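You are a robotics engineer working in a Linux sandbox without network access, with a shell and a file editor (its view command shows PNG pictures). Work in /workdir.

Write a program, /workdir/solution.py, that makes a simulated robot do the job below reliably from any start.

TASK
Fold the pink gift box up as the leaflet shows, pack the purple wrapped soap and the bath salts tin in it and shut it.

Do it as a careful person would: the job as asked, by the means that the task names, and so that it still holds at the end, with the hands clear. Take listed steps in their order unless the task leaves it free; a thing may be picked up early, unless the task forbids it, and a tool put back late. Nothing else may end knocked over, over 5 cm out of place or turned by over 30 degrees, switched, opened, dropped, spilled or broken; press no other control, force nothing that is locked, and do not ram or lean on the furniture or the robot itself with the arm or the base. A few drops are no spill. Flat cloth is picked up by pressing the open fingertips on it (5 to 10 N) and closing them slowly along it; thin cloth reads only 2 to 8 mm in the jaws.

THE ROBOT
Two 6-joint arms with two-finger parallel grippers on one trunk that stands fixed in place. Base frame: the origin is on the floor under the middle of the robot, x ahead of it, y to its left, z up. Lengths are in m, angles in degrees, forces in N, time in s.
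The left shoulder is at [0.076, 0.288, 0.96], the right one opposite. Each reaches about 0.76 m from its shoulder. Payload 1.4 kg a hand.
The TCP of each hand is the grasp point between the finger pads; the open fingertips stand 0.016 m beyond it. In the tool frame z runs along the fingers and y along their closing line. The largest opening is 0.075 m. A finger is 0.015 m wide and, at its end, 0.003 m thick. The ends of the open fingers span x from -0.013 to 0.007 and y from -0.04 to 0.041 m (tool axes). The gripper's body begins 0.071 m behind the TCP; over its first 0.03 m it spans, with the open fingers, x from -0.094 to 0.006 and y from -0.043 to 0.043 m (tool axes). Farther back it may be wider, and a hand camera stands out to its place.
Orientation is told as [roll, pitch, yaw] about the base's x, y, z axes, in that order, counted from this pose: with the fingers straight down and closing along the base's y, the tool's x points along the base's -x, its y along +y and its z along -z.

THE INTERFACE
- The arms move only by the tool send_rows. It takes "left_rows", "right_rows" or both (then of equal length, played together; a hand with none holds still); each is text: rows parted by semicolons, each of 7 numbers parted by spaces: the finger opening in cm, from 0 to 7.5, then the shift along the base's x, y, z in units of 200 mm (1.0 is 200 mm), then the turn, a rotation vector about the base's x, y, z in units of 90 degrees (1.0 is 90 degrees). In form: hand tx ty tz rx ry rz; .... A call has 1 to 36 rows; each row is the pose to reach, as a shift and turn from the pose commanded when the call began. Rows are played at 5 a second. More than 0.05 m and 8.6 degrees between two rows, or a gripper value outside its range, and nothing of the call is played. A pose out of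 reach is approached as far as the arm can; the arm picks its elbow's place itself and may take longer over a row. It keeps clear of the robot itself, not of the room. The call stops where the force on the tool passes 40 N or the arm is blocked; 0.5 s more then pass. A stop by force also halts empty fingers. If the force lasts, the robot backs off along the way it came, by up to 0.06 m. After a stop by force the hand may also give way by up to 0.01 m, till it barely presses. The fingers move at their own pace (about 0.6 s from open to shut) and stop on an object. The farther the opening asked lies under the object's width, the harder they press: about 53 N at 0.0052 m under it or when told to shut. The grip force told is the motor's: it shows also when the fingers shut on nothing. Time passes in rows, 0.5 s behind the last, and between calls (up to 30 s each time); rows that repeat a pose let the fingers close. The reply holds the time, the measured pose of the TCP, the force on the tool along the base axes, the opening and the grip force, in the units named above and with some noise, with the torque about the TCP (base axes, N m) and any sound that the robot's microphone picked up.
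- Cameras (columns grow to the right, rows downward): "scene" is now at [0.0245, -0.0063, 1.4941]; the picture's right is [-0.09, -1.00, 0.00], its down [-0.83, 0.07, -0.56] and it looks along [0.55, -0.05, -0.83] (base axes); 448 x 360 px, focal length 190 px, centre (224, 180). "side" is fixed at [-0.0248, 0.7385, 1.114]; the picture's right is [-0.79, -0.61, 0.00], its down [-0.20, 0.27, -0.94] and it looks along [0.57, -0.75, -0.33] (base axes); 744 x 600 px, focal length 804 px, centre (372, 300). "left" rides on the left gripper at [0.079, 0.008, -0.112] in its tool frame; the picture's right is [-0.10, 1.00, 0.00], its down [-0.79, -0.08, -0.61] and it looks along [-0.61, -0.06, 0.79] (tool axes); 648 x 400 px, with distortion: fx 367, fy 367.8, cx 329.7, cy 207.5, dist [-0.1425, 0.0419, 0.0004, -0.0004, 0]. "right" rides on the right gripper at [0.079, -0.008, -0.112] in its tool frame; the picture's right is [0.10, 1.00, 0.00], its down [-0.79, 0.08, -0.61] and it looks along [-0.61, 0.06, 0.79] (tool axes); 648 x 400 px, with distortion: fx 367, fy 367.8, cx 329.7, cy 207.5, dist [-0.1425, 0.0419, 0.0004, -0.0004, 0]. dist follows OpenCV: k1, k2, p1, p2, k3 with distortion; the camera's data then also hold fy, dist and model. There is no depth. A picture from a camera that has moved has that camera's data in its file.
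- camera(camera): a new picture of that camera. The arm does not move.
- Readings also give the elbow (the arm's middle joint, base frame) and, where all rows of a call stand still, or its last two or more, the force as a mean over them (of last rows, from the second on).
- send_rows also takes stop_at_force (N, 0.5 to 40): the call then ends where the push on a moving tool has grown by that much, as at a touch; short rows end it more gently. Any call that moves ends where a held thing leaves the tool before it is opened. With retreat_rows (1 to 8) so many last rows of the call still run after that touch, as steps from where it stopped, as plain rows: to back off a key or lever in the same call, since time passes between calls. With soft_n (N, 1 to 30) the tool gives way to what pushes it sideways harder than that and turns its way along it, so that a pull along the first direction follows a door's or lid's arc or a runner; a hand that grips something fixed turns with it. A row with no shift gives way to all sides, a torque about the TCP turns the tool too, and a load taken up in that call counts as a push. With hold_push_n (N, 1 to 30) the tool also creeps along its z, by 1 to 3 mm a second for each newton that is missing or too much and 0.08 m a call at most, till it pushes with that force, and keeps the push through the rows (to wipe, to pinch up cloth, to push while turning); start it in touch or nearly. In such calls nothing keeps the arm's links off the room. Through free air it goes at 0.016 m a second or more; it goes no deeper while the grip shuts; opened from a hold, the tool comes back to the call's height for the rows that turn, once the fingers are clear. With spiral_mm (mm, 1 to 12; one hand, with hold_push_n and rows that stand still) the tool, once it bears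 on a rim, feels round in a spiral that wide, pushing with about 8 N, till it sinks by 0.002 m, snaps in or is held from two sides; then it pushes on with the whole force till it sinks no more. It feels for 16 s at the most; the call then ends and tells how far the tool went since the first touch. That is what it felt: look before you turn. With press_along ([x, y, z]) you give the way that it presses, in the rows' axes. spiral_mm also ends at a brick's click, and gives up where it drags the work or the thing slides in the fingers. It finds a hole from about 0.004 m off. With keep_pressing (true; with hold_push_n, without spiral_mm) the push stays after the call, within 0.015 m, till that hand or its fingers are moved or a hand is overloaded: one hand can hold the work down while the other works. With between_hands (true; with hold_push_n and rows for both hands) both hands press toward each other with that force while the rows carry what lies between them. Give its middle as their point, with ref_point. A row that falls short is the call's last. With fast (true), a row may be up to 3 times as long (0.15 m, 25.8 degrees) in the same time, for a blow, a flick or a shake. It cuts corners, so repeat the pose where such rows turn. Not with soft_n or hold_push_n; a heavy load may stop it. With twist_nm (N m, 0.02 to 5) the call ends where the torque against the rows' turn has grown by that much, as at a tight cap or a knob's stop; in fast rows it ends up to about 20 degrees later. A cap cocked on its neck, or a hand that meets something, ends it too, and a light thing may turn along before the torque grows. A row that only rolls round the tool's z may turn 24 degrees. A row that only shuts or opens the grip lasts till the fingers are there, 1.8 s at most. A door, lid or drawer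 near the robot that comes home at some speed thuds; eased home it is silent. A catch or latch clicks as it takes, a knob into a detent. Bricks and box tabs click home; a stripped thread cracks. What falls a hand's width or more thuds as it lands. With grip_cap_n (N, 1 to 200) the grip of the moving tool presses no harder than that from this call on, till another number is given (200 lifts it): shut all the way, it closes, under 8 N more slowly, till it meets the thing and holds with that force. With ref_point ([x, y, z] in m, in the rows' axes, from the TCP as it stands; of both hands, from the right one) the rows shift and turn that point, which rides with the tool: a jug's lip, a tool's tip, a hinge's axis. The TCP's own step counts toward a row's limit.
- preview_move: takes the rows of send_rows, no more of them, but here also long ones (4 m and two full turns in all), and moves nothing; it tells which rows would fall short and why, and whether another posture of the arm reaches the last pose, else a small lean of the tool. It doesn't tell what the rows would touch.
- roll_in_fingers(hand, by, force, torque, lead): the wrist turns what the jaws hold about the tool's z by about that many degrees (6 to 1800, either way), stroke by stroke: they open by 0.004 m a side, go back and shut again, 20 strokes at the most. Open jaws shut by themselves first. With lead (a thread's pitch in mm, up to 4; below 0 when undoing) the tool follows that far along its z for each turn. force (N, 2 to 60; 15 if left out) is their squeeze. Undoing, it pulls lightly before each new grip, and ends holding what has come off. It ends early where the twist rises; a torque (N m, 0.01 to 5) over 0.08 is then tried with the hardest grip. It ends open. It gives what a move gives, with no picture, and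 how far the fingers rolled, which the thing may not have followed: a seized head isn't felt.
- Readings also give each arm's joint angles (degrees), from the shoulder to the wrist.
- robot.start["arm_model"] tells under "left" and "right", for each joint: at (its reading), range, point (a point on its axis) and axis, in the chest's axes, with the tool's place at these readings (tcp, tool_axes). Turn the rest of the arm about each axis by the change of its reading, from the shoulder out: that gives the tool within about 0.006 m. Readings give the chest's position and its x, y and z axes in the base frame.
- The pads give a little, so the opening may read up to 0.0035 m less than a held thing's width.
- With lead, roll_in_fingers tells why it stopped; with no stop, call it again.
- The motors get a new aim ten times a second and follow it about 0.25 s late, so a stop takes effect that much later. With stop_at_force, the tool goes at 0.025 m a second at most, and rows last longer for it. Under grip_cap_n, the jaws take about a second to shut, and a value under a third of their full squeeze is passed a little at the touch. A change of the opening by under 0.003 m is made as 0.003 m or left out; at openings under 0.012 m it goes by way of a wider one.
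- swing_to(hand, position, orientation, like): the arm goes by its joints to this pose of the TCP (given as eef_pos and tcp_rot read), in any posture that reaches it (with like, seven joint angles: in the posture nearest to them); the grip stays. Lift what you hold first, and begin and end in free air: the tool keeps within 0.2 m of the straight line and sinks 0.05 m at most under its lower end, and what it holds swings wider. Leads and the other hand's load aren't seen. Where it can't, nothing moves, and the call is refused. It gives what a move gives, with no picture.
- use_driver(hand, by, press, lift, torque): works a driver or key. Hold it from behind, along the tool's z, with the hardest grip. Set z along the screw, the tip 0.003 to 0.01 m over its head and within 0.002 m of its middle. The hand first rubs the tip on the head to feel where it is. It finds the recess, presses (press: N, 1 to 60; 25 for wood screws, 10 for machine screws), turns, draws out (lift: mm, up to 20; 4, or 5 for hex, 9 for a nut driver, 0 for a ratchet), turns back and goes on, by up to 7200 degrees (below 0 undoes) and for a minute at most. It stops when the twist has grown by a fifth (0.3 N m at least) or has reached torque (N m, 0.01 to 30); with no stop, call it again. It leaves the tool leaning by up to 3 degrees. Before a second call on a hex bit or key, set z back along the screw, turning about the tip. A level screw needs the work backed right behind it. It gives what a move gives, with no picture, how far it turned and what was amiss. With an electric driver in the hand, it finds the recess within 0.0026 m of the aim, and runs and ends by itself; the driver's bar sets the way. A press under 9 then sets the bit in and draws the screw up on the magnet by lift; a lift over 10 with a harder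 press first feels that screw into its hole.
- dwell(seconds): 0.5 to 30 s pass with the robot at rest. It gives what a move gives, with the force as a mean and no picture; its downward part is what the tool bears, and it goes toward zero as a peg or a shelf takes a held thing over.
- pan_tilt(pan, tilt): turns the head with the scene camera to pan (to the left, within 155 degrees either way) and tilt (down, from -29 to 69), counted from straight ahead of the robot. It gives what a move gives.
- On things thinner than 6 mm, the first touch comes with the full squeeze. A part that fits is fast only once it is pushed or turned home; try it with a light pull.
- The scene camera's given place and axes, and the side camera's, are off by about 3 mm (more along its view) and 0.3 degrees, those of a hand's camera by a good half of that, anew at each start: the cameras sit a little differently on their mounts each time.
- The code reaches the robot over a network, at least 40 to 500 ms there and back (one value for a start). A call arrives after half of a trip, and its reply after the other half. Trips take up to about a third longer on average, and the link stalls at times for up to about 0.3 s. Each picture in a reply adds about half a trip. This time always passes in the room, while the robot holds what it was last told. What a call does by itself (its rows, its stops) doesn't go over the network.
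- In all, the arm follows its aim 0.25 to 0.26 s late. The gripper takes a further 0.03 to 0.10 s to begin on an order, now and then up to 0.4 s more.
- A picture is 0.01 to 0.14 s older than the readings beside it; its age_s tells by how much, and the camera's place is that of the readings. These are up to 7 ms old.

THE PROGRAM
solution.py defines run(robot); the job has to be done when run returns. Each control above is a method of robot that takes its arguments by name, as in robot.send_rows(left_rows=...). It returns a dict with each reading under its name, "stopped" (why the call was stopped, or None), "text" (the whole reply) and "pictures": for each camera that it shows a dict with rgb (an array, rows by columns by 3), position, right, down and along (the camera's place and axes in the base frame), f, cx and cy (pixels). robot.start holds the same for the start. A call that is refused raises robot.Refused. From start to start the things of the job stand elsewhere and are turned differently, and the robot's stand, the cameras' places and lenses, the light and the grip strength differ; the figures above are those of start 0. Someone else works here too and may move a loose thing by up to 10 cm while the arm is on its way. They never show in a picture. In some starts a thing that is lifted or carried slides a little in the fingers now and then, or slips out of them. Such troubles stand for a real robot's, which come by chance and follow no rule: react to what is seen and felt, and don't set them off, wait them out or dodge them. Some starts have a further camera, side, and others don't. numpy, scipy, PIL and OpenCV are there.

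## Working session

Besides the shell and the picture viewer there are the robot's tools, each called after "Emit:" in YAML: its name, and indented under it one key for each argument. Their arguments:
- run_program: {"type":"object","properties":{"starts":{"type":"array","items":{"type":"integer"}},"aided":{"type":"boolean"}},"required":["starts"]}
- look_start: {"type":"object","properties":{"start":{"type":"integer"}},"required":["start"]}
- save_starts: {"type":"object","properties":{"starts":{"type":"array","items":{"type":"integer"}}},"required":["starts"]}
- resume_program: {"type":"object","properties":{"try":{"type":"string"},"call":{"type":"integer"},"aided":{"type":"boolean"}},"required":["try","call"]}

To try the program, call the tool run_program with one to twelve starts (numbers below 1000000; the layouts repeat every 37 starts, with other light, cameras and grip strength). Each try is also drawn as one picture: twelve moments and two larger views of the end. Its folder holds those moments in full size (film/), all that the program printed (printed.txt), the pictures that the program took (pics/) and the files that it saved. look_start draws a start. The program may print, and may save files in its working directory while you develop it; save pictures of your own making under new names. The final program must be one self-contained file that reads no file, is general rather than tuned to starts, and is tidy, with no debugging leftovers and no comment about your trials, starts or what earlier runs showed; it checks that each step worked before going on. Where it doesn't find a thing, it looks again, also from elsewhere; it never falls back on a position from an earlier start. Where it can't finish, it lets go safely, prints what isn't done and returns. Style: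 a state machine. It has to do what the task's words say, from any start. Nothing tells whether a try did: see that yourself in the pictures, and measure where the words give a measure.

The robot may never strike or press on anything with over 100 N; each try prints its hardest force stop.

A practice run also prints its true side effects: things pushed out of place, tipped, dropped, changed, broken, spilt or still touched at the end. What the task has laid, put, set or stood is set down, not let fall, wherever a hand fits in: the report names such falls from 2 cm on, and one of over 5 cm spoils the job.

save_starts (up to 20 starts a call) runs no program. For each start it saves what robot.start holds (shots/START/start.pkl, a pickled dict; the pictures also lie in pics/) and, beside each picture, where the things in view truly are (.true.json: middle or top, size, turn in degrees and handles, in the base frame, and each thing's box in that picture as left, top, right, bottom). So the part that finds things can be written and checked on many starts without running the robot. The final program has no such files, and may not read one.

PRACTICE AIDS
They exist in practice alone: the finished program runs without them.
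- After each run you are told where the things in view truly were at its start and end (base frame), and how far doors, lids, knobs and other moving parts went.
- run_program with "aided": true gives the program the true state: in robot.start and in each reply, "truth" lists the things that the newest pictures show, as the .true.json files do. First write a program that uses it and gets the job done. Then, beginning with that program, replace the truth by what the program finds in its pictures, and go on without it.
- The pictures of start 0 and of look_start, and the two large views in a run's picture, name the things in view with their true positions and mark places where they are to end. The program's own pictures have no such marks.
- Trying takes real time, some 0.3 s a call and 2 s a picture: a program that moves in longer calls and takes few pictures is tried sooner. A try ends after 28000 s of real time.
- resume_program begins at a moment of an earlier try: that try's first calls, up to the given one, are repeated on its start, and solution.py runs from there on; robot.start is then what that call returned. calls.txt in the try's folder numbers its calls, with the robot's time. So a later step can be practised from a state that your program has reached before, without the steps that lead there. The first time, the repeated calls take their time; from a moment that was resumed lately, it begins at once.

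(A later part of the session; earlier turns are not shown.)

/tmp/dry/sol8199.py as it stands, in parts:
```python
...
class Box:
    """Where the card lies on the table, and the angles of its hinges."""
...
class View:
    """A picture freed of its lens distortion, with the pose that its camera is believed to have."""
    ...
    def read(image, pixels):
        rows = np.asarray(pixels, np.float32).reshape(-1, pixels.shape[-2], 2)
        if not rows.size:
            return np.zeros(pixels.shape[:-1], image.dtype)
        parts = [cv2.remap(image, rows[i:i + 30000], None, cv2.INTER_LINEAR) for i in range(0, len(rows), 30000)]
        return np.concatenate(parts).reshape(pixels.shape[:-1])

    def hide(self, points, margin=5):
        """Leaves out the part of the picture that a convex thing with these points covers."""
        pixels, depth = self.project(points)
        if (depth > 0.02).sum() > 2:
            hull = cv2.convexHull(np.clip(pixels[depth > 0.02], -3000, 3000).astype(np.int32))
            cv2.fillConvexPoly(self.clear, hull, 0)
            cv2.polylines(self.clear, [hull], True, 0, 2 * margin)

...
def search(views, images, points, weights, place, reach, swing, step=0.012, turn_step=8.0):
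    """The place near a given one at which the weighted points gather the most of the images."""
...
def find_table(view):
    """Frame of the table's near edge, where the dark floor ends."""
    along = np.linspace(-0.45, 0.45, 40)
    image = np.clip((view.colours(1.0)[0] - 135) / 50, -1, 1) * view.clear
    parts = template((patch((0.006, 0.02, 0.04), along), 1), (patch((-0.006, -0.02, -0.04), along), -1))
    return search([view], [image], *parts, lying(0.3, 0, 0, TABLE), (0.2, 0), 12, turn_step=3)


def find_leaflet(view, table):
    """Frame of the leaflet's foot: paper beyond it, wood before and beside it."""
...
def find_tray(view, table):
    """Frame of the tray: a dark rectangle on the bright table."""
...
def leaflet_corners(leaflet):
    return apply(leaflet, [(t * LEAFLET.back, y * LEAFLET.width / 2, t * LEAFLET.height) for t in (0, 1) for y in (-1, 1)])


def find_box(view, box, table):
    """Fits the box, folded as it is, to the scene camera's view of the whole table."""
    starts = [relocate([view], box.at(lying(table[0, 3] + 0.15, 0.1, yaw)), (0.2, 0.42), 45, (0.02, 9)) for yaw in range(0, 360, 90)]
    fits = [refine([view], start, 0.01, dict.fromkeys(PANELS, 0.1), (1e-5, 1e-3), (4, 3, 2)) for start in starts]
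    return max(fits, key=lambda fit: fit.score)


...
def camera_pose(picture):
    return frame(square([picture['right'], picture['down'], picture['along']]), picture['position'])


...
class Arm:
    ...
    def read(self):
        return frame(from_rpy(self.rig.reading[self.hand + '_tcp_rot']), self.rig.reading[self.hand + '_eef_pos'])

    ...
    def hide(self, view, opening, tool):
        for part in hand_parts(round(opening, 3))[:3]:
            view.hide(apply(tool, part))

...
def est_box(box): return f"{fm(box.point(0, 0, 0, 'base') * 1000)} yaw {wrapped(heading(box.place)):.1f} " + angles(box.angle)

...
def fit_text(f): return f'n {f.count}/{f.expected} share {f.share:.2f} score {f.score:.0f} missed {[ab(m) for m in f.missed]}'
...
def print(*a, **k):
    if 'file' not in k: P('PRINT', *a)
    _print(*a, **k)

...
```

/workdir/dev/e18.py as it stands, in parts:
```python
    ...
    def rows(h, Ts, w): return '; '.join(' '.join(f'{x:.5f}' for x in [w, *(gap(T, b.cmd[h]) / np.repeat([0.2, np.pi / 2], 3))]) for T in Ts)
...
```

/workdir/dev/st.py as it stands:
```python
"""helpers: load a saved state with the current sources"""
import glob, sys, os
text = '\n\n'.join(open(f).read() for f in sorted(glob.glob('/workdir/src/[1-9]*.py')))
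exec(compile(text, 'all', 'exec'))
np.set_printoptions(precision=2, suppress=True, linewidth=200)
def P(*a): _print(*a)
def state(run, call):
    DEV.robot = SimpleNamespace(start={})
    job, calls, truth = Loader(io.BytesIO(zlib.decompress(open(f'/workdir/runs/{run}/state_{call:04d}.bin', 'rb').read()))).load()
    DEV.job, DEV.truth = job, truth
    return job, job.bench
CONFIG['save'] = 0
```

```bash
cd /workdir; cat > dev/shuts.py <<'EOF'
import re,glob,sys,math
full='full' in sys.argv
for d in sorted(sum((glob.glob(f'/workdir/runs/{p}*') for p in sys.argv[1:]),[])):
    try: L=open(d+'/out.txt').read().split('\n')
    except: continue
    idx=[i for i,l in enumerate(L) if 'WORK shut' in l]
    for n,i in enumerate(idx[:4]):
        st={}
        tr=[l for l in L[:i] if ' TRUE ' in l]
        if not tr: continue
        t=tr[-1]
        for k,v in re.findall(r'(\w+)=(-?[\d.]+)',t): st[k]=float(v)
        p0=[int(x) for x in re.search(r'TRUE\s+(\S+)',t)[1].split(',')]; yaw=float(re.search(r'yaw (\S+)',t)[1]); p=p0
        bk=(-math.sin(math.radians(yaw)),math.cos(math.radians(yaw)))
        head=f"{d.split('/')[-1]:11} {n} @{L[i].split()[0][1:]} {L[i].split('|')[1].split()[0][0]} {st.get('bw',0):.0f}/{st.get('lid',0):.0f}/{st.get('flap',0):.0f} w{st.get('lw',0):.0f},{st.get('rw',0):.0f}"; rows=[]; end=''
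        for l in L[i+1:]:
            if ' TRUE ' in l or 'WORK' in l: end='END '+' '.join(re.findall(r'(?:bw|lid|flap)=\S+',l)); break
            m=re.search(r'\]\s+(\w+):(\d+) (\w) miss (\S+) w(\d+) (?:p (\S+))?',l)
            if not m: continue
            for a,v in re.findall(r'(\w+)=(-?[\d.]+)',l): st[a]=float(v)
            q=re.search(r'F \S+ (\d+,-?\d+,7\d\d)',l)
            if q: p=[int(x) for x in q[1].split(',')]
            ms=[int(x) for x in m[4].split(',')]; pu=[int(x) for x in (m[6] or '0,0,0').split(',')]
            rows.append((m[1],int(m[5])>50,round(ms[0]*bk[0]+ms[1]*bk[1]),ms[2],round((p[0]-p0[0])*bk[0]+(p[1]-p0[1])*bk[1]),st.get('bw',0),st.get('lid',0),st.get('flap',0),round(pu[0]*bk[0]+pu[1]*bk[1]),pu[2],m[2]))
        f=lambda r:f"m{r[2]},{r[3]} b{r[4]} {r[5]:.0f}/{r[6]:.0f}/{r[7]:.0f}"
        if full:
            print(head)
            for r in rows: print(f"   {r[0]}:{r[10]} {'H' if r[1] else 'w'} p{r[8]},{r[9]}", f(r), end='\n' if r[1] or r[0] != 'bend' else ' ')
            print(end); continue
        H=[r for r in rows if r[1]]; S=[r for r in H if r[0]=='bend']
        if not S: print(head, end); continue
        j=H.index(S[0]); e=max(k for k,r in enumerate(H) if r[0]=='bend')
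        print(head,'|',f(H[j-1]),'|',len(S),f(S[-1]),'|',f(H[e+1]) if len(H)>e+1 else '',end)
EOF
python3 dev/shuts.py 106
```

```text
106_start2  0 @599 r 39/0/63 w99,95 | m-5,6 b3 90/65/63 | 6 m-1,5 b6 86/75/119 | m-1,-3 b6 90/76/124 END bw=88 lid=94 flap=86
106_start23 0 @628 l 39/5/62 w99,97 | m-4,3 b-4 90/61/62 | 5 m2,1 b0 85/71/110 | m2,-4 b1 90/76/114 END bw=88 lid=92 flap=88
106_start25 0 @536 r 40/0/62 w94,91 | m-6,6 b0 90/63/62 | 6 m0,4 b3 85/72/116 | m1,-3 b3 90/75/122 END bw=88 lid=93 flap=87
106_start36 0 @564 r 39/0/63 w91,90 | m-5,7 b1 90/66/63 | 11 m-3,6 b9 86/76/84 | m-4,-9 b9 90/70/92 END bw=51 lid=44 flap=64
106_start36 1 @595 r 51/44/64 w91,89 | m-7,9 b1 89/70/64 | 7 m-3,7 b4 86/75/119 | m0,-3 b0 90/75/132 END bw=88 lid=93 flap=87
106_start40 0 @578 r 40/0/64 w95,81 | m6,-28 b-9 91/41/64 | 20 m3,1 b-102 56/22/66 | m-9,12 b-102 55/22/66 END bw=48 lid=20 flap=66
106_start40 1 @630 r 47/20/66 w95,78 | m3,-33 b-8 91/41/66 | 20 m6,4 b-101 57/21/62 | m-4,12 b-101 56/22/62 END bw=48 lid=21 flap=62
106_start40 2 @679 r 46/20/62 w95,75 | m4,-28 b-11 91/41/62 | 20 m4,2 b-107 56/22/66 | m-7,13 b-107 54/22/66 END bw=48 lid=21 flap=66
106_start40 3 @729 r 47/20/66 w95,74 | m6,-34 b-10 91/41/66 | 20 m7,0 b-135 48/18/66 | m-3,11 b-135 47/18/66 END bw=47 lid=18 flap=66
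106_start44 0 @585 r 40/0/67 w96,98 | m-4,5 b0 90/62/67 | 7 m4,1 b0 85/70/114 | m5,-4 b0 90/74/118 END bw=88 lid=94 flap=86
106_start45 0 @720 l 39/0/65 w98,92 | m-4,4 b-6 90/68/65 | 14 m2,5 b0 86/80/70 | m-1,-2 b1 88/85/53 END bw=50 lid=51 flap=43
106_start45 1 @763 l 50/51/43 w98,92 | m-3,-19 b-35 64/60/43 | 16 m14,-15 b-48 69/57/40 | m18,-26 b-55 73/56/40 END bw=52 lid=53 flap=40
106_start45 2 @801 l 52/53/40 w98,85 | m-3,-19 b-34 65/60/40 | 15 m13,-15 b-46 70/57/32 | m20,-26 b-58 73/56/31 END bw=52 lid=53 flap=30
106_start45 3 @839 l 52/53/30 w98,85 | m-5,-19 b-31 65/60/30 | 17 m13,-16 b-45 69/57/30 | m16,-27 b-53 72/57/30 END bw=52 lid=53 flap=30
106_start48 0 @646 r 17/0/61 w89,88 | m-2,-46 b-7 37/77/97 | 13 m12,-30 b-31 34/79/121 | m-4,1 b-36 11/93/131 END bw=15 lid=54 flap=81
106_start48 1 @687 r 15/54/81 w89,86 | m-15,-25 b-40 42/74/81 | 9 m3,-3 b-75 37/77/81 | m-12,15 b-89 32/78/81 
106_start70 0 @572 r 40/0/61 w99,92 | m-5,6 b2 90/65/61 | 8 m-1,4 b4 86/72/128 | m-1,-2 b4 90/75/128 END bw=88 lid=92 flap=88
```

View /workdir/runs/106_start61/film.png

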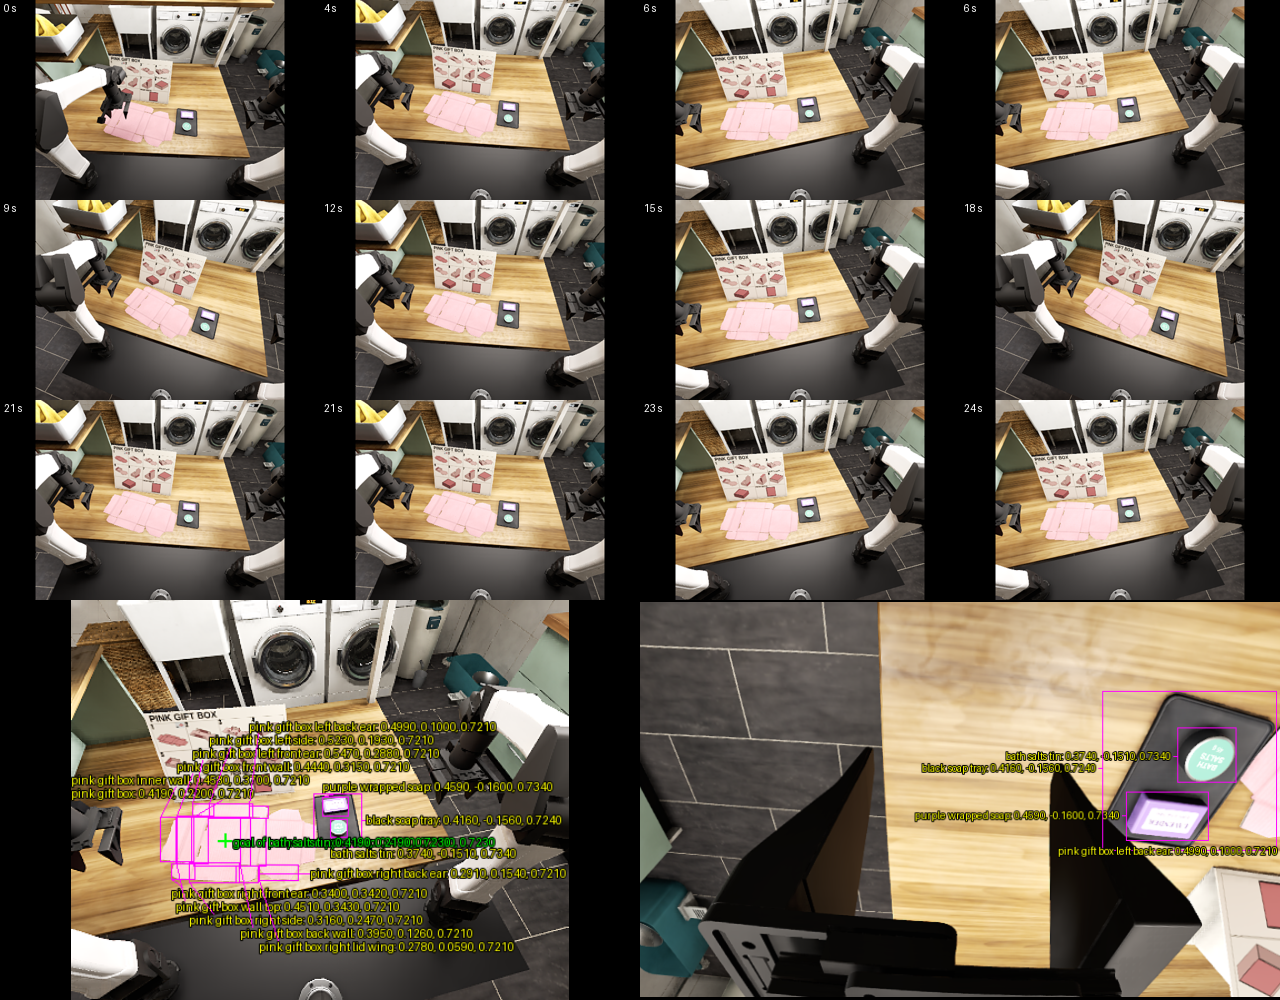

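```bash
cd /workdir; ls runs/106_start61/pics | head; ls dev/; cat runs/106_start61/out.txt | head -5; ls shots | wc -l
```

```text
000_left.json
000_left.png
000_right.json
000_right.png
000_scene.json
000_scene.png
000_side.json
000_side.png
004_scene.json
004_scene.png
armmodel.py
base.py
body.py
box.py
build.py
cal.pkl
d1.py
dry.py
dry2.py
e1.py
e10.py
e11.py
e12.py
e13.py
e14.py
e15.py
e16.py
e17.py
e18.py
e19.py
e2.py
e20.py
e21.py
e22.py
e23.py
e24.py
e25.py
e26.py
e27.py
e28.py
e29.py
e3.py
e30.py
e31.py
e32.py
e33.py
e34.py
e35.py
e36.py
e37.py
e38.py
e39.py
e4.py
e40.py
e41.py
e42.py
e43.py
e44.py
e45.py
e46.py
e5.py
e6.py
e7.py
e8.py
e9.py
ed.py
f1.py
fine.sh
flatfit.py
g1.py
giftset.py
layouts.pkl
lib.py
lib0.py
log.sh
mk.sh
ops.py
out.sh
part.sh
plan.py
prim.py
rect.py
rob.py
rolls.py
rolls2.py
sheet.py
show.py
shuts.py
st.py
strokes.py
sum.sh
t1.py
t10.py
t2.py
t3.py
t4.py
t5.py
t6.py
t7.py
t8.py
t9.py
top.py
trace.py
v1.py
v2.py
v3.py
v4.py
v5.py
v6.py
x1.py
x2.py
x3.py
x4.py
x5.py
x6.py
x7.py
[4 t4 c1] PRINT Setback: the table, the leaflet, the tray or the box is not to be seen
[6 t6 c2] PRINT Setback: the table, the leaflet, the tray or the box is not to be seen
[8 t9 c3] PRINT Setback: the table, the leaflet, the tray or the box is not to be seen
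[10 t12 c4] PRINT Setback: the table, the leaflet, the tray or the box is not to be seen
[12 t15 c5] PRINT Setback: the table, the leaflet, the tray or the box is not to be seen
74
```

```bash
cd /workdir; cat dev/sum.sh; dev/sum.sh 106_start18 380 600 230 | tail -62
```

```text
#!/bin/bash
# sum.sh RUN [from] [to]: one line per step
awk -v a=${2:-0} -v b=${3:-9999} '{n=substr($1,2)+0; if (n>=a && n<=b) print}' /workdir/runs/$1/out.txt | grep "== \|TRUE\|PRINT\|CRASH\|FOUND\|heard\|stopped\|REFUSED" | sed 's/ c[0-9]*\]/]/; s/  */ /g; s/ tilt 0//; s/ yaw / y/; s/fold the //; s/== WORK//; s/=\([-0-9]*\)\.00/=\1/g; s/flip=/f/g; s/tilt=/t/g; s/cost=/c/g; s/side=//g; s/behind=[0-9.]* //; s/most=/m/; s/dip=/d/' | python3 -c "
import sys,re
old=[];line=''
for l in sys.stdin:
    l=l.strip()
    if ' TRUE ' in l:
        w=l.split()[3:]; line+=' => '+' '.join(x for x in w if x not in old); old=w
    else: print(line[:${4:-190}]); line=l
print(line)"
 => 367,367,766 y18.0 tilt 39 fw=90 wt=76 iw=103 bw=39 lid=5 rs=89 rfe=90 rbe=90 ls=89 lfe=90 lbe=86 lw=47
[383 t1216]  left wing left f-1 t0 y=0 d0 m28 c0.14 => 367,366,766 38 bw=38 lw=96
[392 t1257] == CARRY for right wing left right side f-1 t1.44 y=0 c0.01 -> 476,120,765 y63.7 bas => 471,119,765 y64.0
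[401 t1306]  right wing left f-1 t0 y=0 d2.80 m28 c0.55
[421 t1376] PRINT Setback: the box is lost
[436 t1419] PRINT Setback: the box is lost
[451 t1473] PRINT Setback: the box is lost
[467 t1551] PRINT Setback: the box is lost
[483 t1617] PRINT Setback: the box is lost
[498 t1676] PRINT Setback: the box is lost
[513 t1736] PRINT Setback: the box is lost
[528 t1797] PRINT Setback: the box is lost
[528 t1797] PRINT Not done: right wing and all that follows.
```

```bash
cd /workdir; awk '{n=substr($1,2)+0; if (n>=392 && n<=440) print}' runs/106_start18/out.txt | sed 's/ c[0-9]*\]/]/; s/fw=[0-9]* wt=[0-9]* iw=[0-9]*//; s/rs=.. rfe=..//; s/ls=.. lfe=..//' | cut -c1-200; cat > /tmp/sv.py <<'EOF'
exec(open('/workdir/dev/st.py').read())
import json
def load(path):
    d = json.load(open(path + '.json')); d['rgb'] = cv2.imread(path + '.png')[..., ::-1].copy(); return d
for n in sys.argv[1:]:
    pic = load(n); view = View(pic, camera_pose(pic))
    table, a = find_table(view); leaflet, b = find_leaflet(view, table); view.hide(leaflet_corners(leaflet), 1); tray, c = find_tray(view, table)
    fit = find_box(view, Box(np.eye(4)), table)
    P(n[-25:], f'{a:.2f} {b:.2f} {c:.2f}', table[:2, 3], leaflet[:2, 3], tray[:2, 3], fit_text(fit), est_box(fit.box))
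EOF
python3 /tmp/sv.py runs/106_start61/pics/004_scene runs/106_start61/pics/006_scene runs/106_start61/pics/008_scene
```

```text
[392 t1257]   explain 1 n 130/151 share 0.86 score 5929 missed [] | 364,367,765 yaw 18.7 base=37  lid=5  rbe=91  lbe=87 lw=96
[392 t1257] SEEN  364,367,765 yaw 18.7 base=37  lid=5  rbe=91  lbe=87 lw=96
[392 t1257] TRUE  367,366,766 yaw 18.0 tilt 38  bw=38 lid=5  rbe=90  lbe=86 lw=96
[392 t1257] == CARRY for fold the right wing left side=right side flip=-1 tilt=1.44 y=0.00 cost=0.01 -> 476,120,765 yaw 63.7 bas
[394 t1288]   glance n 50/62 share 0.81 score 3258 missed [] view [ 0.3  1.  -2.3  0.5  0.3  0. ] box 0,-1
[395 t1289]     take:598 l miss 1,0,0 w28  F 1,0,1 367,366,766 t=38
[396 t1291]     take:600 l miss 1,1,1 w2  F 1,1,1 365,365,766
[397 t1297]     do:648 l miss 3,-1,6 w2  F -2,2,0 472,119,765 y=64.0 t=36
[398 t1298]     let_:604 l miss 3,0,5 w22  F -1,1,-1 471,119,765 t=38
[399 t1299]     let_:605 l miss 0,0,1 w22  F 3,-1,-1 
[401 t1306]   explain 1 n 161/193 share 0.83 score 5934 missed [] | 470,119,765 yaw 64.2 base=37  lid=5  rbe=90  lbe=87 lw=96
[401 t1306] SEEN  470,119,765 yaw 64.2 base=37  lid=5  rbe=90  lbe=87 lw=96
[401 t1306] TRUE  471,119,765 yaw 64.0 tilt 38  bw=38 lid=5  rbe=90  lbe=86 lw=96
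[401 t1306] == WORK fold the right wing left flip=-1 tilt=0 y=0 dip=2.80 most=28 behind=20.60 cost=0.55
[403 t1332]   glance n 45/71 share 0.63 score 4637 missed [] view [ 0.  -1.  -0.5  0.1  0.2 -0.3] box 0,1
[403 t1332]   glance n 44/71 share 0.62 score 4636 missed [] view [ 1.1 -2.5  0.5  0.5  0.5 -0.4] box 0,0
[404 t1334]     pin_:759 l miss 1,0,2 w75  F 1,0,0 471,119,766
[405 t1336]     pin_:762 l miss 2,1,3 w74 p -2,-4,-23 F 0,0,25 467,121,775 t=43
[405 t1336]    down    a=  0.2 lean  -1.9 w 74.5 g 0.1 pin -25,1,-1 out 49,1,-4 card 0,-1,5 F 0,0,25 cmd 33
[406 t1338]     sque:776 l miss 0,-1,2 w70 p -2,-4,-23 F 1,3,21 468,122,774
[406 t1338]    seize   a=  0.2 lean  -2.1 w 70.1 g 6.7 pin -25,1,-1 out 45,1,-3 card 1,-2,4 F 3,0,21 cmd 30
[407 t1341]     sque:776 l miss 3,3,4 w57 p -2,-4,-23 F 1,4,22 
[407 t1341]    top 49  a=  0.1 lean  27.0 w 56.7 g 0.1 pin -27,1,-1 out 24,1,25 card 1,-2,4 F 4,1,22 cmd 50
[409 t1349]     do:801 l miss 1,-1,-1 w73  F 2,1,-3 482,115,743 t=18 lid=6
[411 t1357]   explain 1 n 21/101 share 0.21 score 6082 missed ['flap', 'rw', 'ls', 'lw'] | 472,122,765 yaw 65.6 base=37  lid=5  rbe=90 rw=15  lbe=87 lw=96
[413 t1360]   explain 2 n 50/259 share 0.19 score 10289 missed ['bw', 'lid', 'flap', 'rs', 'rw', 'ls', 'lw'] | 474,122,763 yaw 65.2 base=36  lid=5  rbe=90 rw=-6  lbe=87 lw=96
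[415 t1363]   explain 3 n 77/425 share 0.18 score 13522 missed ['lid', 'flap', 'rs', 'rw', 'ls', 'lw'] | 473,121,766 yaw 64.8 base=38  lid=5  rbe=90 rw=16  lbe=87 lw=95
[417 t1367]   explain 4 n 118/563 share 0.21 score 19758 missed ['fw', 'bw', 'lid', 'flap', 'rbe', 'rw', 'ls', 'lw'] | 477,122,758 yaw 66.5 base=31  lid=3  rbe=90 rw=13  lbe=87 lw=95
[419 t1371]   explain 4 n 186/656 share 0.28 score 19153 missed ['fw', 'wt', 'lid', 'flap', 'rw', 'ls', 'lw'] | 480,120,753 yaw 66.5 base=26  lid=3  rbe=90 rw=12  lbe=87 lw=96
[421 t1376]   explain 4 n 54/598 share 0.09 score 13911 missed ['fw', 'wt', 'bw', 'lid', 'flap', 'rs', 'rw', 'ls', 'lw'] | 474,122,764 yaw 64.6 base=36  lid=4  rbe=90 rw=25  lbe=87 lw=95
[421 t1376] PRINT Setback: the box is lost
[424 t1385] SURVEY 461,110,765 yaw 53.4 base=38  lid=5  rbe=90 rw=24  lbe=87 lw=96 | true 482,115,743 yaw 64.0 tilt 18 fw=90 wt=76 iw=103 bw=38 lid=6 rs=89 rfe=90 rbe=90 ls=89 lfe=90 lbe=86 lw=96 | ed
[426 t1391]   explain 1 n 38/149 share 0.26 score 2368 missed ['fw', 'wt', 'flap', 'rw'] | 473,100,723 yaw 52.0  bw=38 lid=3  rbe=90 rw=42  lbe=87 lw=96
[428 t1396]   explain 2 n 64/294 share 0.22 score 3910 missed ['fw', 'wt', 'bw', 'lid', 'flap', 'rw', 'lw'] | 475,100,722 yaw 52.1  bw=37 lid=3  rbe=90 rw=-5  lbe=87 lw=96
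[430 t1400]   explain 3 n 106/422 share 0.25 score 6205 missed ['fw', 'wt', 'lid', 'flap', 'rfe', 'rw', 'lbe', 'lw'] | 454,119,725 yaw 56.2 base=3  bw=38 lid=4  rbe=90  lbe=87 lw=95
[432 t1405]   explain 4 n 124/522 share 0.24 score 8230 missed ['fw', 'wt', 'bw', 'lid', 'flap', 'rfe', 'rw', 'ls', 'lbe', 'lw'] | 454,119,726 yaw 56.4 base=3  bw=38 lid=4  rbe=90  lbe=87 lw=95
[434 t1413]   explain 4 n 95/463 share 0.21 score 9950 missed ['fw', 'wt', 'bw', 'lid', 'flap', 'rs', 'rbe', 'rw', 'ls', 'lbe', 'lw'] | 481,102,725 yaw 54.8 base=3  bw=38 lid=4  rbe=90 rw=38  lbe=87 l
[436 t1419]   explain 4 n 77/456 share 0.17 score 11700 missed ['fw', 'wt', 'bw', 'lid', 'flap', 'rs', 'rbe', 'rw', 'ls', 'lbe', 'lw'] | 478,105,721 yaw 54.8  bw=37  rbe=90 rw=45  lbe=87 lw=94
[436 t1419] PRINT Setback: the box is lost
[439 t1429] SURVEY 457,132,721 yaw 71.8  bw=38 lid=5  rbe=90 rw=24  lbe=87 lw=96 | true 482,115,743 yaw 64.0 tilt 18 fw=90 wt=76 iw=103 bw=38 lid=6 rs=89 rfe=90 rbe=90 ls=89 lfe=90 lbe=86 lw=96 | edge
06_start61/pics/004_scene 0.92 0.30 0.99 [ 0.22 -0.  ] [0.62 0.16] [ 0.43 -0.16] n 278/286 share 0.97 score 434 missed [] 429,221,722 yaw 165.6 
06_start61/pics/006_scene 0.92 0.30 0.99 [0.22 0.  ] [0.62 0.15] [ 0.43 -0.16] n 250/286 share 0.87 score 251 missed [] 428,218,722 yaw 165.5 
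06_start61/pics/008_scene 0.91 0.32 1.00 [ 0.22 -0.01] [0.58 0.18] [ 0.43 -0.16] n 269/274 share 0.98 score 490 missed [] 428,222,722 yaw 165.6 
```

View /workdir/runs/106_start18/film.png

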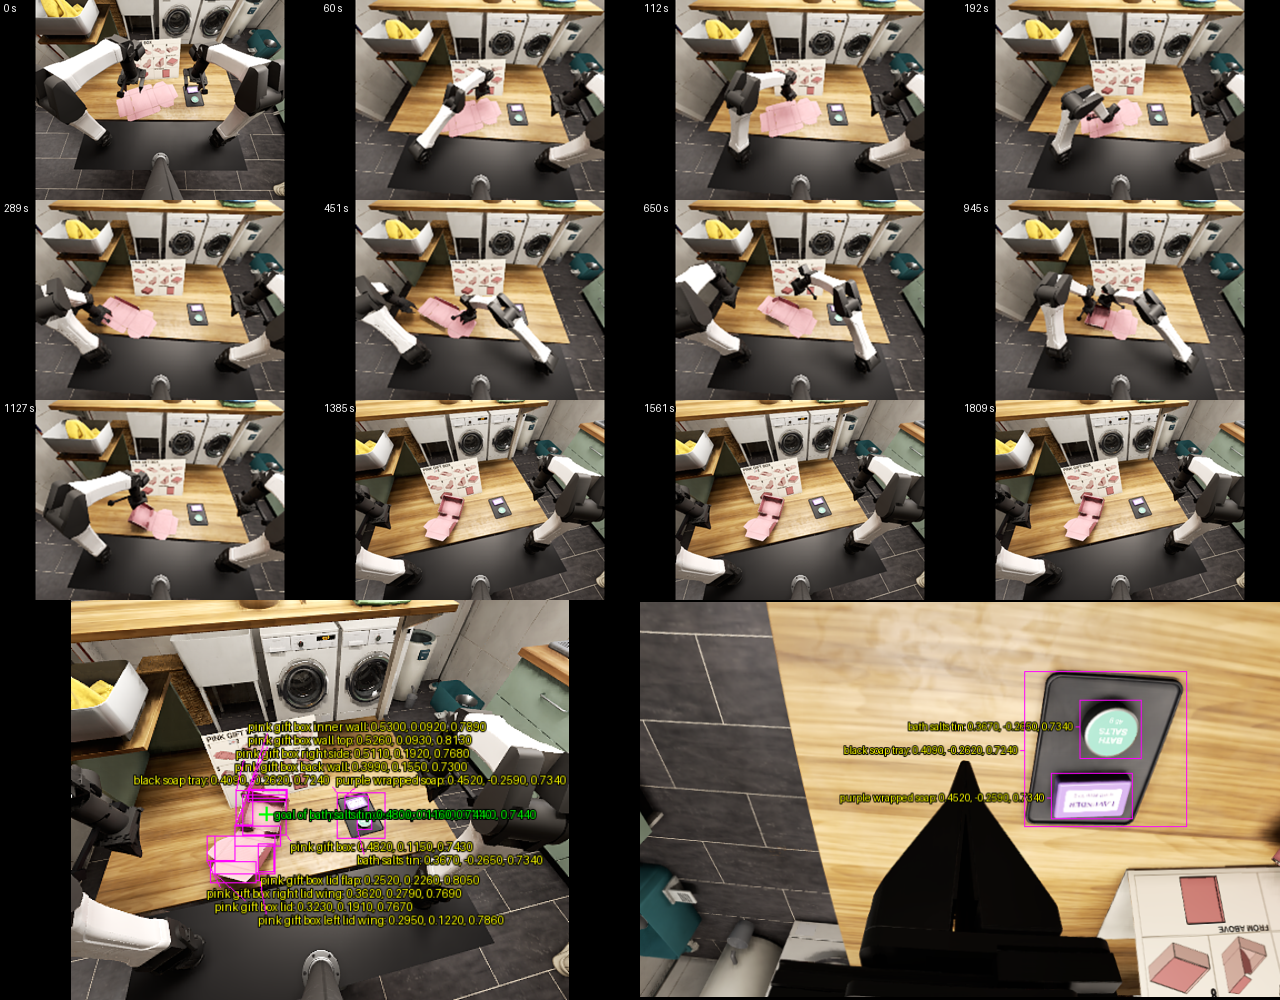

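```bash
cd /workdir; grep SURVEY runs/106_start18/out.txt | head -2 | sed 's/.*| edge/edge/'; dev/sum.sh 106_start48 380 800 200 | tail -42
```

```text
edge 212,-4 {'leaflet': '708,66,757', 'tray': '416,-266,733', 'roof': '894,527,1165', 'wall': '912,808,1020'}
edge 212,3 {'leaflet': '708,67,757', 'tray': '414,-266,733', 'roof': '897,530,1165', 'wall': '917,810,1020'}

[387 t1314] PRINT Setback: the box is lost => 486,218,721 y134.0 fw=90 wt=82 iw=97 bw=38 rs=89 rfe=90 rbe=89 ls=90 lfe=90 lbe=90 lw=90
[393 t1334]  back wall up left c0.10 | right c0.09 => 472,207,771 y136.0 tilt 44 bw=44 rbe=92 lbe=92
[410 t1413] == CARRY for right wing right left side f1 t2.31 y=-0 c0.01 -> 492,202,772 y136.4 ba => 489,207,770 y137.0 43 bw=43
[421 t1442]  right wing left f-1 t0 y=-12 d8 m20 c0.47 => rw=20 lw=89
[432 t1482]  right wing left f-1 t0 y=-12 d0 m36 c0.32 => 494,208,769 y138.0 42 bw=42 rw=35
[443 t1515]  right wing left f1 t0 y=-12 d0 m36 c0.37 => rw=88
[454 t1562]  flap left f1 t0 y=-24 d8 m20 c0.16 => flap=22
[464 t1595]  flap left f1 t0 y=-24 d0 m36 c0.27 => 41 flap=49
[474 t1626]  flap left f1 t0 y=0 d0 m20 c0.08 => flap=61
[483 t1666]  stand the box on its base left right side f-1 t-15 y=0 c0.09 => 506,223,721 y139.0 bw=41
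[496 t1699] FOUND purple wrapped soap 545,-167,743 71 | true [('547,-165,734', -109.0)]
[500 t1710] FOUND bath salts tin 467,-130,744 0 | true [('467,-132,734', -113.0)]
[500 t1710] == CARRY for pack the purple wrapped soap left left side f-1 t-0 y=-0 c0 -> 386,139,721 y-175.7 f => 388,142,722 y-176.0
[512 t1752]  pack the purple wrapped soap right roll=0 lean=-12 cant=6 c1.75 hand=right half=1 end=-90 => 388,142,721
[537 t1840] FOUND purple wrapped soap 350,128,743 -82 packed | true [('354,132,733', -82.0)]
[537 t1840]  pack the bath salts tin left roll=0 lean=-38 cant=0 c1.05 hand=left half=-1 end=180
[560 t1929] PRINT Setback: the bath salts tin does not go in
[575 t1971] PRINT Setback: the box is lost
[590 t2017] PRINT Setback: the box is lost => 394,186,721 y-175.0 bw=17 rbe=82 ls=89 lbe=77
[605 t2069] FOUND bath salts tin 473,-137,744 0 | true [('470,-130,734', -113.0)]
[605 t2069]  pack the bath salts tin left roll=0 lean=-38 cant=0 c0.45 hand=left half=-1 end=180 => 
[636 t2178] FOUND bath salts tin 426,180,744 0 packed | true [('425,185,733', -109.0)]
[636 t2178] == CARRY for shut the lid left left side f-1 t-0 y=-0 c0 -> 394,221,721 y170.1 fw => 393,222,721 y170.0
[646 t2204]  shut the lid left c0.14 | right f1 t0 y=0 c0.07 => 399,267,721 y173.0 bw=15 lid=54 flap=81 rbe=93 rw=86 lbe=93
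[687 t2337]  shut the lid left c0.16 | right f1 t-15 y=0 c0.21
[708 t2392] PRINT Setback: the flap does not go in
[721 t2443] PRINT Setback: the box is lost
[725 t2460] PRINT Setback: the table, the leaflet, the tray or the box is not to be seen
[740 t2534] PRINT Setback: the box is lost
[745 t2555] PRINT Setback: the table, the leaflet, the tray or the box is not to be seen
[760 t2627] PRINT Setback: the box is lost
[760 t2627] PRINT Not done: shut the lid and all that follows.
```

```bash
cd /workdir; python3 dev/shuts.py 106_start36 full | head -24;  python3 dev/shuts.py 106_start45 full | head -44; python3 dev/shuts.py 106_start44 full | head -22
```

```text
106_start36 0 @564 r 39/0/63 w91,90
   do:312 w p0,0 m0,1 b1 39/0/63
   do:314 H p0,0 m-1,2 b1 39/0/63
   do:316 H p-1,-2 m-5,7 b1 90/66/63
   do:317 w p0,0 m0,1 b1 90/66/63
   bend:293 w p1,0 m1,0 b4 86/76/68    bend:293 H p-1,-2 m-3,6 b4 86/76/68
   bend:293 w p1,-1 m1,0 b6 86/76/74    bend:293 H p-2,-2 m-2,6 b6 86/76/74
   bend:293 w p2,-1 m1,-2 b6 86/76/80    bend:293 H p-2,-2 m-2,6 b6 86/76/80
   bend:293 w p3,0 m3,-4 b9 86/76/81    bend:293 H p-3,-2 m-4,7 b9 86/76/81
   bend:293 w p3,-1 m4,-5 b9 86/76/81    bend:293 H p-3,-2 m-4,6 b9 86/76/81
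   bend:293 w p4,-3 m4,-4 b9 86/76/81    bend:293 H p-3,-2 m-4,7 b9 86/76/81
   bend:293 w p4,-4 m4,-4 b9 86/76/81    bend:293 H p-4,-2 m-4,6 b9 86/76/81
   bend:293 w p4,-3 m8,-5 b9 86/76/81    bend:293 H p-4,-2 m-4,6 b9 86/76/81
   bend:293 w p5,-4 m8,-6 b9 86/76/82    bend:293 H p-4,-2 m-4,6 b9 86/76/82
   bend:293 w p7,-4 m7,-6 b9 86/76/84    bend:293 H p-5,-2 m-4,6 b9 86/76/84
   bend:293 w p8,-4 m6,-6 b9 86/76/84    bend:293 H p-5,-2 m-3,6 b9 86/76/84
   do:320 w p8,-4 m7,-1 b9 90/70/92
   do:320 H p-5,-2 m-4,-9 b9 90/70/92
   sink:300 H p-5,-4 m-4,-9 b9 90/70/92
   sink:300 H p-5,-4 m-4,-9 b9 90/70/92
   sink:300 H p-5,-6 m-4,-9 b9 90/70/92
   sink:300 H p-5,-6 m-5,-8 b9 91/70/92
   sink:300 H p-5,-8 m-5,-8 b9 91/70/92
   do:326 w p0,0 m-1,4 b9 87/71/64
106_start45 0 @720 l 39/0/65 w98,92
   do:312 w p0,0 m-1,2 b0 39/0/65
   do:314 H p0,0 m1,1 b0 39/0/65
   do:316 H p-1,-2 m-4,4 b-6 90/68/65
   do:317 w p0,0 m-1,2 b-6 90/68/65
   bend:293 w p0,0 m2,-5 b-7 88/73/66    bend:293 H p-1,-2 m0,4 b-7 88/73/66
   bend:293 w p1,-2 m-1,5 b-5 87/78/66    bend:293 H p-1,-2 m-1,5 b-5 87/78/66
   bend:293 w p1,0 m-1,2 b-5 86/78/66    bend:293 H p-1,-2 m1,5 b-5 86/78/66
   bend:293 w p1,0 m-2,-1 b-5 86/77/66    bend:293 H p-1,-2 m1,5 b-5 86/77/66
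   bend:293 w p1,0 m-2,-2 b-5 86/78/66    bend:293 H p-1,-2 m1,5 b-5 86/78/66
   bend:293 w p2,0 m-2,-2 b-2 86/79/70    bend:293 H p-2,-2 m3,5 b-2 86/79/70
   bend:293 w p4,1 m1,-4 b-2 86/78/73    bend:293 H p-3,-2 m2,5 b-2 86/78/73
   bend:293 w p4,-1 m1,-4 b-2 86/79/73    bend:293 H p-3,-2 m2,5 b-2 86/79/73
   bend:293 w p3,-2 m1,-4 b-2 86/79/73    bend:293 H p-3,-2 m2,5 b-2 86/79/73
   bend:293 w p3,-3 m1,-1 b-2 86/79/71    bend:293 H p-3,-2 m2,5 b-2 86/79/71
   bend:293 w p4,-2 m6,-2 b-1 86/80/71    bend:293 H p-4,-2 m2,5 b-1 86/80/71
   bend:293 w p4,-3 m6,-2 b0 86/80/71    bend:293 H p-4,-2 m2,5 b0 86/80/71
   bend:293 w p5,-3 m6,-2 b0 86/80/70    bend:293 H p-4,-2 m2,5 b0 86/80/70
   bend:293 w p6,-3 m4,-1 b0 86/80/70    bend:293 H p-5,-2 m2,5 b0 86/80/70
   do:320 w p6,-3 m3,3 b1 88/85/53
   do:320 H p-5,-2 m-1,-2 b1 88/85/53
   sink:300 H p-5,-4 m-1,-2 b1 88/85/53
   sink:300 H p-5,-4 m-2,-1 b1 88/85/53
   sink:300 H p-5,-6 m-2,0 b1 88/85/51
   sink:300 H p-5,-6 m-2,2 b1 87/87/42
   do:329 w p0,0 m-2,4 b1 88/88/37
   do:329 H p-1,-6 m-2,3 b1 88/88/37
   do:330 H p-1,-2 m2,-9 b0 90/86/36
   sink:300 H p-1,-4 m1,-8 b0 90/86/36
   sink:300 H p-1,-4 m1,-7 b0 90/86/36
   sink:300 H p-1,-6 m1,-7 b0 90/86/36
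   sink:300 H p-1,-6 m1,-7 b0 90/86/35
   sink:300 H p-1,-8 m1,-6 b0 90/86/34
   sink:300 H p-1,-8 m1,-6 b0 90/86/32
   sink:300 H p-1,-10 m1,-5 b0 90/86/29
   do:333 H p0,0 m1,0 b-1 90/73/36
END bw=50 lid=51 flap=43
106_start45 1 @763 l 50/51/43 w98,92
   do:312 w p0,0 m1,1 b1 50/51/43
   do:314 H p0,0 m-1,2 b1 50/51/43
   do:316 H p-1,-2 m-3,-19 b-35 64/60/43
   do:317 w p0,0 m-1,3 b-44 66/59/43
   bend:293 w p0,-1 m0,4 b-48 66/59/43    bend:293 H p-1,-2 m13,-17 b-48 66/59/43
   bend:293 w p0,1 m-1,-3 b-48 66/59/41    bend:293 H p-1,-2 m13,-17 b-48 66/59/41
106_start44 0 @585 r 40/0/67 w96,98
   do:312 w p0,0 m0,4 b0 40/0/67
   do:314 H p0,0 m0,1 b0 40/0/67
   do:316 H p-1,-2 m-4,5 b0 90/62/67
   do:317 w p0,0 m-1,3 b0 90/62/67
   bend:293 w p0,0 m3,-1 b-3 85/71/85    bend:293 H p-1,-2 m0,2 b-3 85/71/85
   bend:293 w p1,-1 m0,0 b-3 85/70/82    bend:293 H p-1,-2 m1,2 b-3 85/70/82
   bend:293 w p1,-1 m0,-2 b0 85/70/85    bend:293 H p-2,-2 m3,1 b0 85/70/85
   bend:293 w p2,-1 m-1,-2 b0 85/70/92    bend:293 H p-2,-2 m3,1 b0 85/70/92
   bend:293 w p3,-1 m-1,-3 b0 85/70/104    bend:293 H p-3,-2 m3,1 b0 85/70/104
   bend:293 w p3,-2 m-2,-1 b0 85/70/104    bend:293 H p-3,-2 m3,1 b0 85/70/104
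   bend:293 w p4,-1 m-2,0 b0 85/70/114    bend:293 H p-3,-2 m4,1 b0 85/70/114
   do:320 w p4,-1 m-6,6 b0 90/74/118
   do:320 H p-3,-2 m5,-4 b0 90/74/118
   sink:300 H p-3,-4 m4,-4 b0 90/74/119
   sink:300 H p-3,-4 m4,-3 b0 90/74/119
   sink:300 H p-3,-6 m4,-3 b0 90/75/119
   sink:300 H p-3,-6 m3,0 b0 88/79/118
   sink:300 H p-3,-8 m2,2 b0 87/82/117
   do:329 w p0,0 m0,4 b5 88/92/87
   do:329 H p-1,-8 m-7,15 b5 88/92/87
   do:330 H p-1,-2 m-4,6 b5 89/93/87
```

```bash
cd /workdir; dev/sum.sh 106_start45 520 900 210 | tail -22; awk '{n=substr($1,2)+0; if (n>=716 && n<=729) print}' runs/106_start45/out.txt | sed 's/ c[0-9]*\]/]/; s/fw=[0-9]* wt=[0-9]* iw=[0-9]*//; s/rs=.. rfe=..//; s/ls=.. lfe=..//' | cut -c1-180; grep "cal " runs/106_start45/out.txt | awk '{a[$5]=$0} END{for(k in a) print a[k]}' | cut -c1-200
```

```text
[576 t1787]  flap left f-1 t0 y=0 d0 m20 c0.12 => 393,335,768 flap=28
[586 t1809]  flap left f-1 t0 y=0 d0 m20 c0.50 => 
[599 t1833] == CARRY for flap left right side f-1 t0.02 y=0 c0 -> 481,136,767 y56.6 bas => 467,136,768 y57.0
[609 t1864]  flap left f1 t0 y=-24 d0 m20 c0.39 => 541,82,779 y53.0 53 bw=53 flap=25
[629 t1929]  flap left f1 t0 y=-24 d0 m36 c0.44 => 543,81,779 54 bw=54 flap=41
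[639 t1956]  flap left f-1 t0 y=0 d0 m20 c0.02 => flap=65
[650 t2003] == CARRY for stand the box on its base left left side f1 t7.04 y=-0 c0.04 -> 477,49,779 y37.4 base => 473,42,771 y38.0 43 bw=43
[660 t2030]  stand the box on its base right left side f1 t15 y=-0 c0.11 => 473,29,721 y40.0 bw=39 ls=92
[676 t2081] FOUND purple wrapped soap 440,-159,743 -93 | true [('441,-163,734', -92.0)]
[678 t2086] FOUND bath salts tin 352,-149,744 0 | true [('356,-154,734', -96.0)]
[678 t2086]  pack the purple wrapped soap right roll=180 lean=0 cant=6 c0.92 hand=right half=-1 end=90 => ls=91
[696 t2129] FOUND purple wrapped soap 441,23,743 -49 packed | true [('443,18,733', -49.0)]
[696 t2129]  pack the bath salts tin left roll=300 lean=-12 cant=0 c0.17 hand=left half=1 end=0 => 
[720 t2186] FOUND bath salts tin 510,59,744 0 packed | true [('497,55,733', 3.0)]
[720 t2186]  shut the lid right c0.23 | left f-1 t-30 y=0 c0.28 => 454,25,721 y35.0 bw=50 lid=51 flap=43
[763 t2296]  shut the lid right c0.21 | left f-1 t0 y=0 c0.02
[797 t2359] PRINT Setback: the flap does not go in => 482,-22,721 y32.0 bw=52 lid=53 flap=40 rbe=93 rw=85 lbe=93
[801 t2372]  shut the lid right c0.24 | left f-1 t0 y=0 c0
[833 t2426] PRINT Setback: the flap does not go in => 513,-71,721 y30.0 flap=30
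[839 t2448]  shut the lid right c0.19 | left f-1 t0 y=0 c0.02
[873 t2509] PRINT Setback: the flap does not go in => 542,-116,721 y29.0 rw=84
[881 t2533]  shut the lid right c0.25 | left f-1 t0 y=0 c0.05
[716 t2179]     do:176 l miss 0,-2,2 w66  F 0,-1,-2 
[718 t2183]   explain 1 n 125/147 share 0.85 score 5015 missed [] | 485,32,722 yaw 40.3  bw=39 flap=64  rbe=89 rw=94  lbe=89 lw=97
[718 t2183] SEEN  485,32,721 yaw 40.3  bw=39 flap=64  rbe=89 rw=94  lbe=89 lw=97
[718 t2183] TRUE  473,29,721 yaw 40.0 tilt 0  bw=39 flap=65  rbe=90 rw=92  lbe=90 lw=98
[720 t2186] FOUND bath salts tin 510,59,744 0 packed | true [('497,55,733', 3.0)]
[720 t2186] == WORK shut the lid right cost=0.23 | left flip=-1 tilt=-30 y=0 cost=0.28
[723 t2196]   glance n 0/15 share 0.00 score 1239 missed ['rs'] view [-0. -0.  0.  0. -0.  0.] box 0,0
[723 t2196]   glance n 9/15 share 0.60 score 1384 missed [] view [ 0.7  4.3  3.5  0.3 -0.3  0.2] box 0,0
[726 t2208]   glance n 48/57 share 0.84 score 1670 missed [] view [ 0.3 -0.7  0.2  0.  -0.4 -0. ] box 0,0
[727 t2209]     do:312 r miss 1,0,2 w0  F 7,0,-1 
[728 t2210]     do:314 l miss -1,0,1 w75  F -2,0,1 
[21 t56 c5]   cal left [-0.1 -0.3  0.7  2.3 -0.1  3.1] moved 24,7,-2 [-0.3 -0.8 -0.2] misfit [0.4 1.1 0.8 0.8 0.6 0.5 0.9 0.9]
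[176 t535 c42]   cal right [-0.5  1.3  0.  -2.   0.4 -3. ] moved -1,11,5 [-0.2 -0.8 -0.4] misfit [0.6 0.5 0.7 0.8 0.7 0.9 0.7 0.5]
```

```bash
cd /workdir; dev/sum.sh 106_start40 330 640 200 | tail -32; echo; dev/sum.sh 106_start57 330 640 200 | tail -42
```

```text
 => 445,99,770 y29.0 tilt 43 fw=90 wt=82 iw=97 bw=43 rs=89 rfe=90 rbe=90 ls=89 lfe=90 lbe=90
[335 t940]  left wing left f1 t0 y=-12 d8 m20 c0.46 => 444,98,770 lw=19
[347 t978]  left wing left f1 t0 y=-12 d8 m28 c0.48 => 42 bw=42 lw=48
[359 t1016]  left wing left f1 t0 y=0 d0 m28 c0.16 => 444,97,770 lw=95
[371 t1064] == CARRY for right wing left right side f-1 t-1.49 y=0 c0.01 -> 405,304,770 y163.9 ba => 412,293,769 y163.0
[389 t1133]  right wing left f-1 t0 y=0 d8 m20 c0.10 => 411,293,769 41 rw=21
[403 t1172]  right wing left f-1 t0 y=0 d0 m36 c0.15 => 417,292,769 bw=41 rw=35
[414 t1201]  right wing left f-1 t0 y=0 d0 m28 c0.14 => rw=81
[428 t1249] == CARRY for flap left left side f1 t0.55 y=-0 c0 -> 502,305,769 y103.0 ba => 504,304,768 y102.0
[437 t1281]  flap left f1 t0 y=0 d8 m20 c0.21 => flap=19
[452 t1321]  flap left f1 t0 y=0 d8 m20 c0.21 => 504,303,768 flap=40
[467 t1374]  flap left f1 t0 y=0 d0 m20 c0.05 => flap=64
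[478 t1415] == CARRY for stand the box on its base left right side f-1 t-0.38 y=0 c0 -> 503,296,768 y132.1 ba => 507,296,768 y132.0 rs=90
[488 t1440]  stand the box on its base left right side f-1 t-15 y=0 c0.21 => 520,308,721 y131.0 bw=40 rs=89
[502 t1481] FOUND purple wrapped soap 509,-165,743 80 | true [('502,-154,734', -99.0)]
[504 t1486] FOUND bath salts tin 421,-143,744 0 | true [('418,-134,734', -103.0)]
[504 t1486] == CARRY for pack the purple wrapped soap left right side f-1 t0 y=0 c0 -> 396,110,721 y161.7 fw => 404,121,721 y161.0
[518 t1530]  pack the purple wrapped soap right roll=0 lean=-12 cant=6 c1.34 hand=right half=1 end=-90 => 
[545 t1614] FOUND purple wrapped soap 371,116,743 70 packed | true [('374,125,733', -109.0)]
[545 t1614] == CARRY for pack the bath salts tin left right side f-1 t0 y=0 c0 -> 400,159,721 y161.1 fw => 401,159,721 y160.0
[557 t1649]  pack the bath salts tin left roll=0 lean=-25 cant=0 c0.23 hand=left half=-1 end=180 => 
[578 t1708] FOUND bath salts tin 430,141,744 0 packed | true [('433,141,733', -122.0)]
[578 t1708]  shut the lid left c0.15 | right f1 t0 y=0 c0.04 => 428,258,721 y163.0 bw=48 lid=20 flap=66 rbe=94 rw=78 lbe=93
[619 t1822] == CARRY for shut the lid left right side f-1 t-20 y=0 c0.10 -> 425,217,721 y178.0 fw => 426,220,721 y178.0 bw=47
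[630 t1861]  shut the lid left c0.14 | right f1 t-15 y=0 c0.13


[331 t1030] stopped: stopped in row 1 (left hand): the force on the tool passed its limit at 40 N (the readings
[332 t1032] PRINT Setback: stopped in row 1 (left hand): the force on the tool passed its limit at 40 N (the readings are from after the stop)
[346 t1075] PRINT Setback: the box is lost => 366,137,766 y-119.0 tilt 39 fw=90 wt=75 iw=104 bw=39 lid=10 rs=89 rfe=90 rbe=92 ls=89 lfe=90 lbe=92
[353 t1102] == CARRY for left wing left left side f-1 t39.63 y=-0 c0.20 -> 506,166,767 y0.7 base => 509,166,768 y1.0 40 bw=40 lid=9 rs=88 rbe=91 ls=88
[364 t1139]  left wing left f-1 t0 y=0 d8 m20 c0.03 => 509,165,766 39 bw=39 lid=7 lw=21
[374 t1167]  left wing left f1 t0 y=0 d0 m28 c0.33
[395 t1221] PRINT Setback: the box is lost => 508,154,721 y2.0 bw=34 lid=8 lw=34
[402 t1241] == CARRY for back wall up left left side f1 t-0 y=-0 c0 -> 526,33,721 y16.2 fw=9 => 528,35,721 y16.0 ls=89
[412 t1281]  back wall up right c0.21 | left c0.06 => 522,55,770 y17.0 tilt 43 bw=43 lid=6
[429 t1351] == CARRY for right wing left right side f-1 t-1.49 y=0 c0.01 -> 613,185,770 y136.6 ba => 614,181,770 y136.0 42 bw=42 rs=89
[440 t1400]  right wing left f-1 t0 y=0 d8 m20 c0.17 => 615,182,768 y137.0 41 bw=41 rw=21
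[450 t1431] == CARRY for right wing left right side f-1 t-0.36 y=0 c0 -> 627,196,768 y91.9 bas => 629,191,768 y92.0
[461 t1462]  right wing left f-1 t0 y=0 d2.80 m28 c0.17 => 629,192,767 y93.0 40 bw=40 rw=33
[471 t1490]  right wing left f-1 t0 y=-12 d0 m28 c0.22 => 630,192,767 39 bw=39 rw=86
[481 t1534] == CARRY for left wing left left side f1 t-0.41 y=-0 c0 -> 632,204,767 y47.8 bas => 633,202,767 y48.0
[491 t1569]  left wing left f1 t-15 y=0 d0 m36 c0.29 => 632,202,766 lw=88
[501 t1613] == CARRY for flap left left side f1 t-1.07 y=-0 c0.01 -> 630,199,765 y62.7 bas => 627,202,766 y62.0
[511 t1637]  flap left f-1 t15 y=-24 d8 m20 c0.19 => 628,202,766 y63.0 38 bw=38 flap=20
[522 t1668]  flap left f-1 t15 y=-24 d0 m36 c0.35 => 630,200,766 flap=38
[533 t1698]  flap left f-1 t0 y=0 d0 m20 c0.05
[543 t1740] PRINT Setback: the fingers have caught on something => 586,93,721 y32.0 bw=37 lid=9 flap=54
[550 t1763] FOUND purple wrapped soap 639,-153,743 -77 | true [('643,-156,734', -78.0)]
[552 t1766] FOUND bath salts tin 555,-170,744 0 | true [('558,-168,734', -82.0)]
[552 t1766] PRINT Setback: no way to pack the bath salts tin => 
[553 t1766] PRINT Setback: no way to pack the bath salts tin => 
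[554 t1766] PRINT Setback: no way to pack the bath salts tin => 
[555 t1766] PRINT Setback: no way to pack the bath salts tin => 
[556 t1766] PRINT Setback: no way to pack the bath salts tin => 
[557 t1766] PRINT Setback: no way to pack the bath salts tin => 
[558 t1766] PRINT Setback: no way to pack the bath salts tin => 
[559 t1766] == give_up
[559 t1766] PRINT Not done: pack the bath salts tin and all that follows.
```

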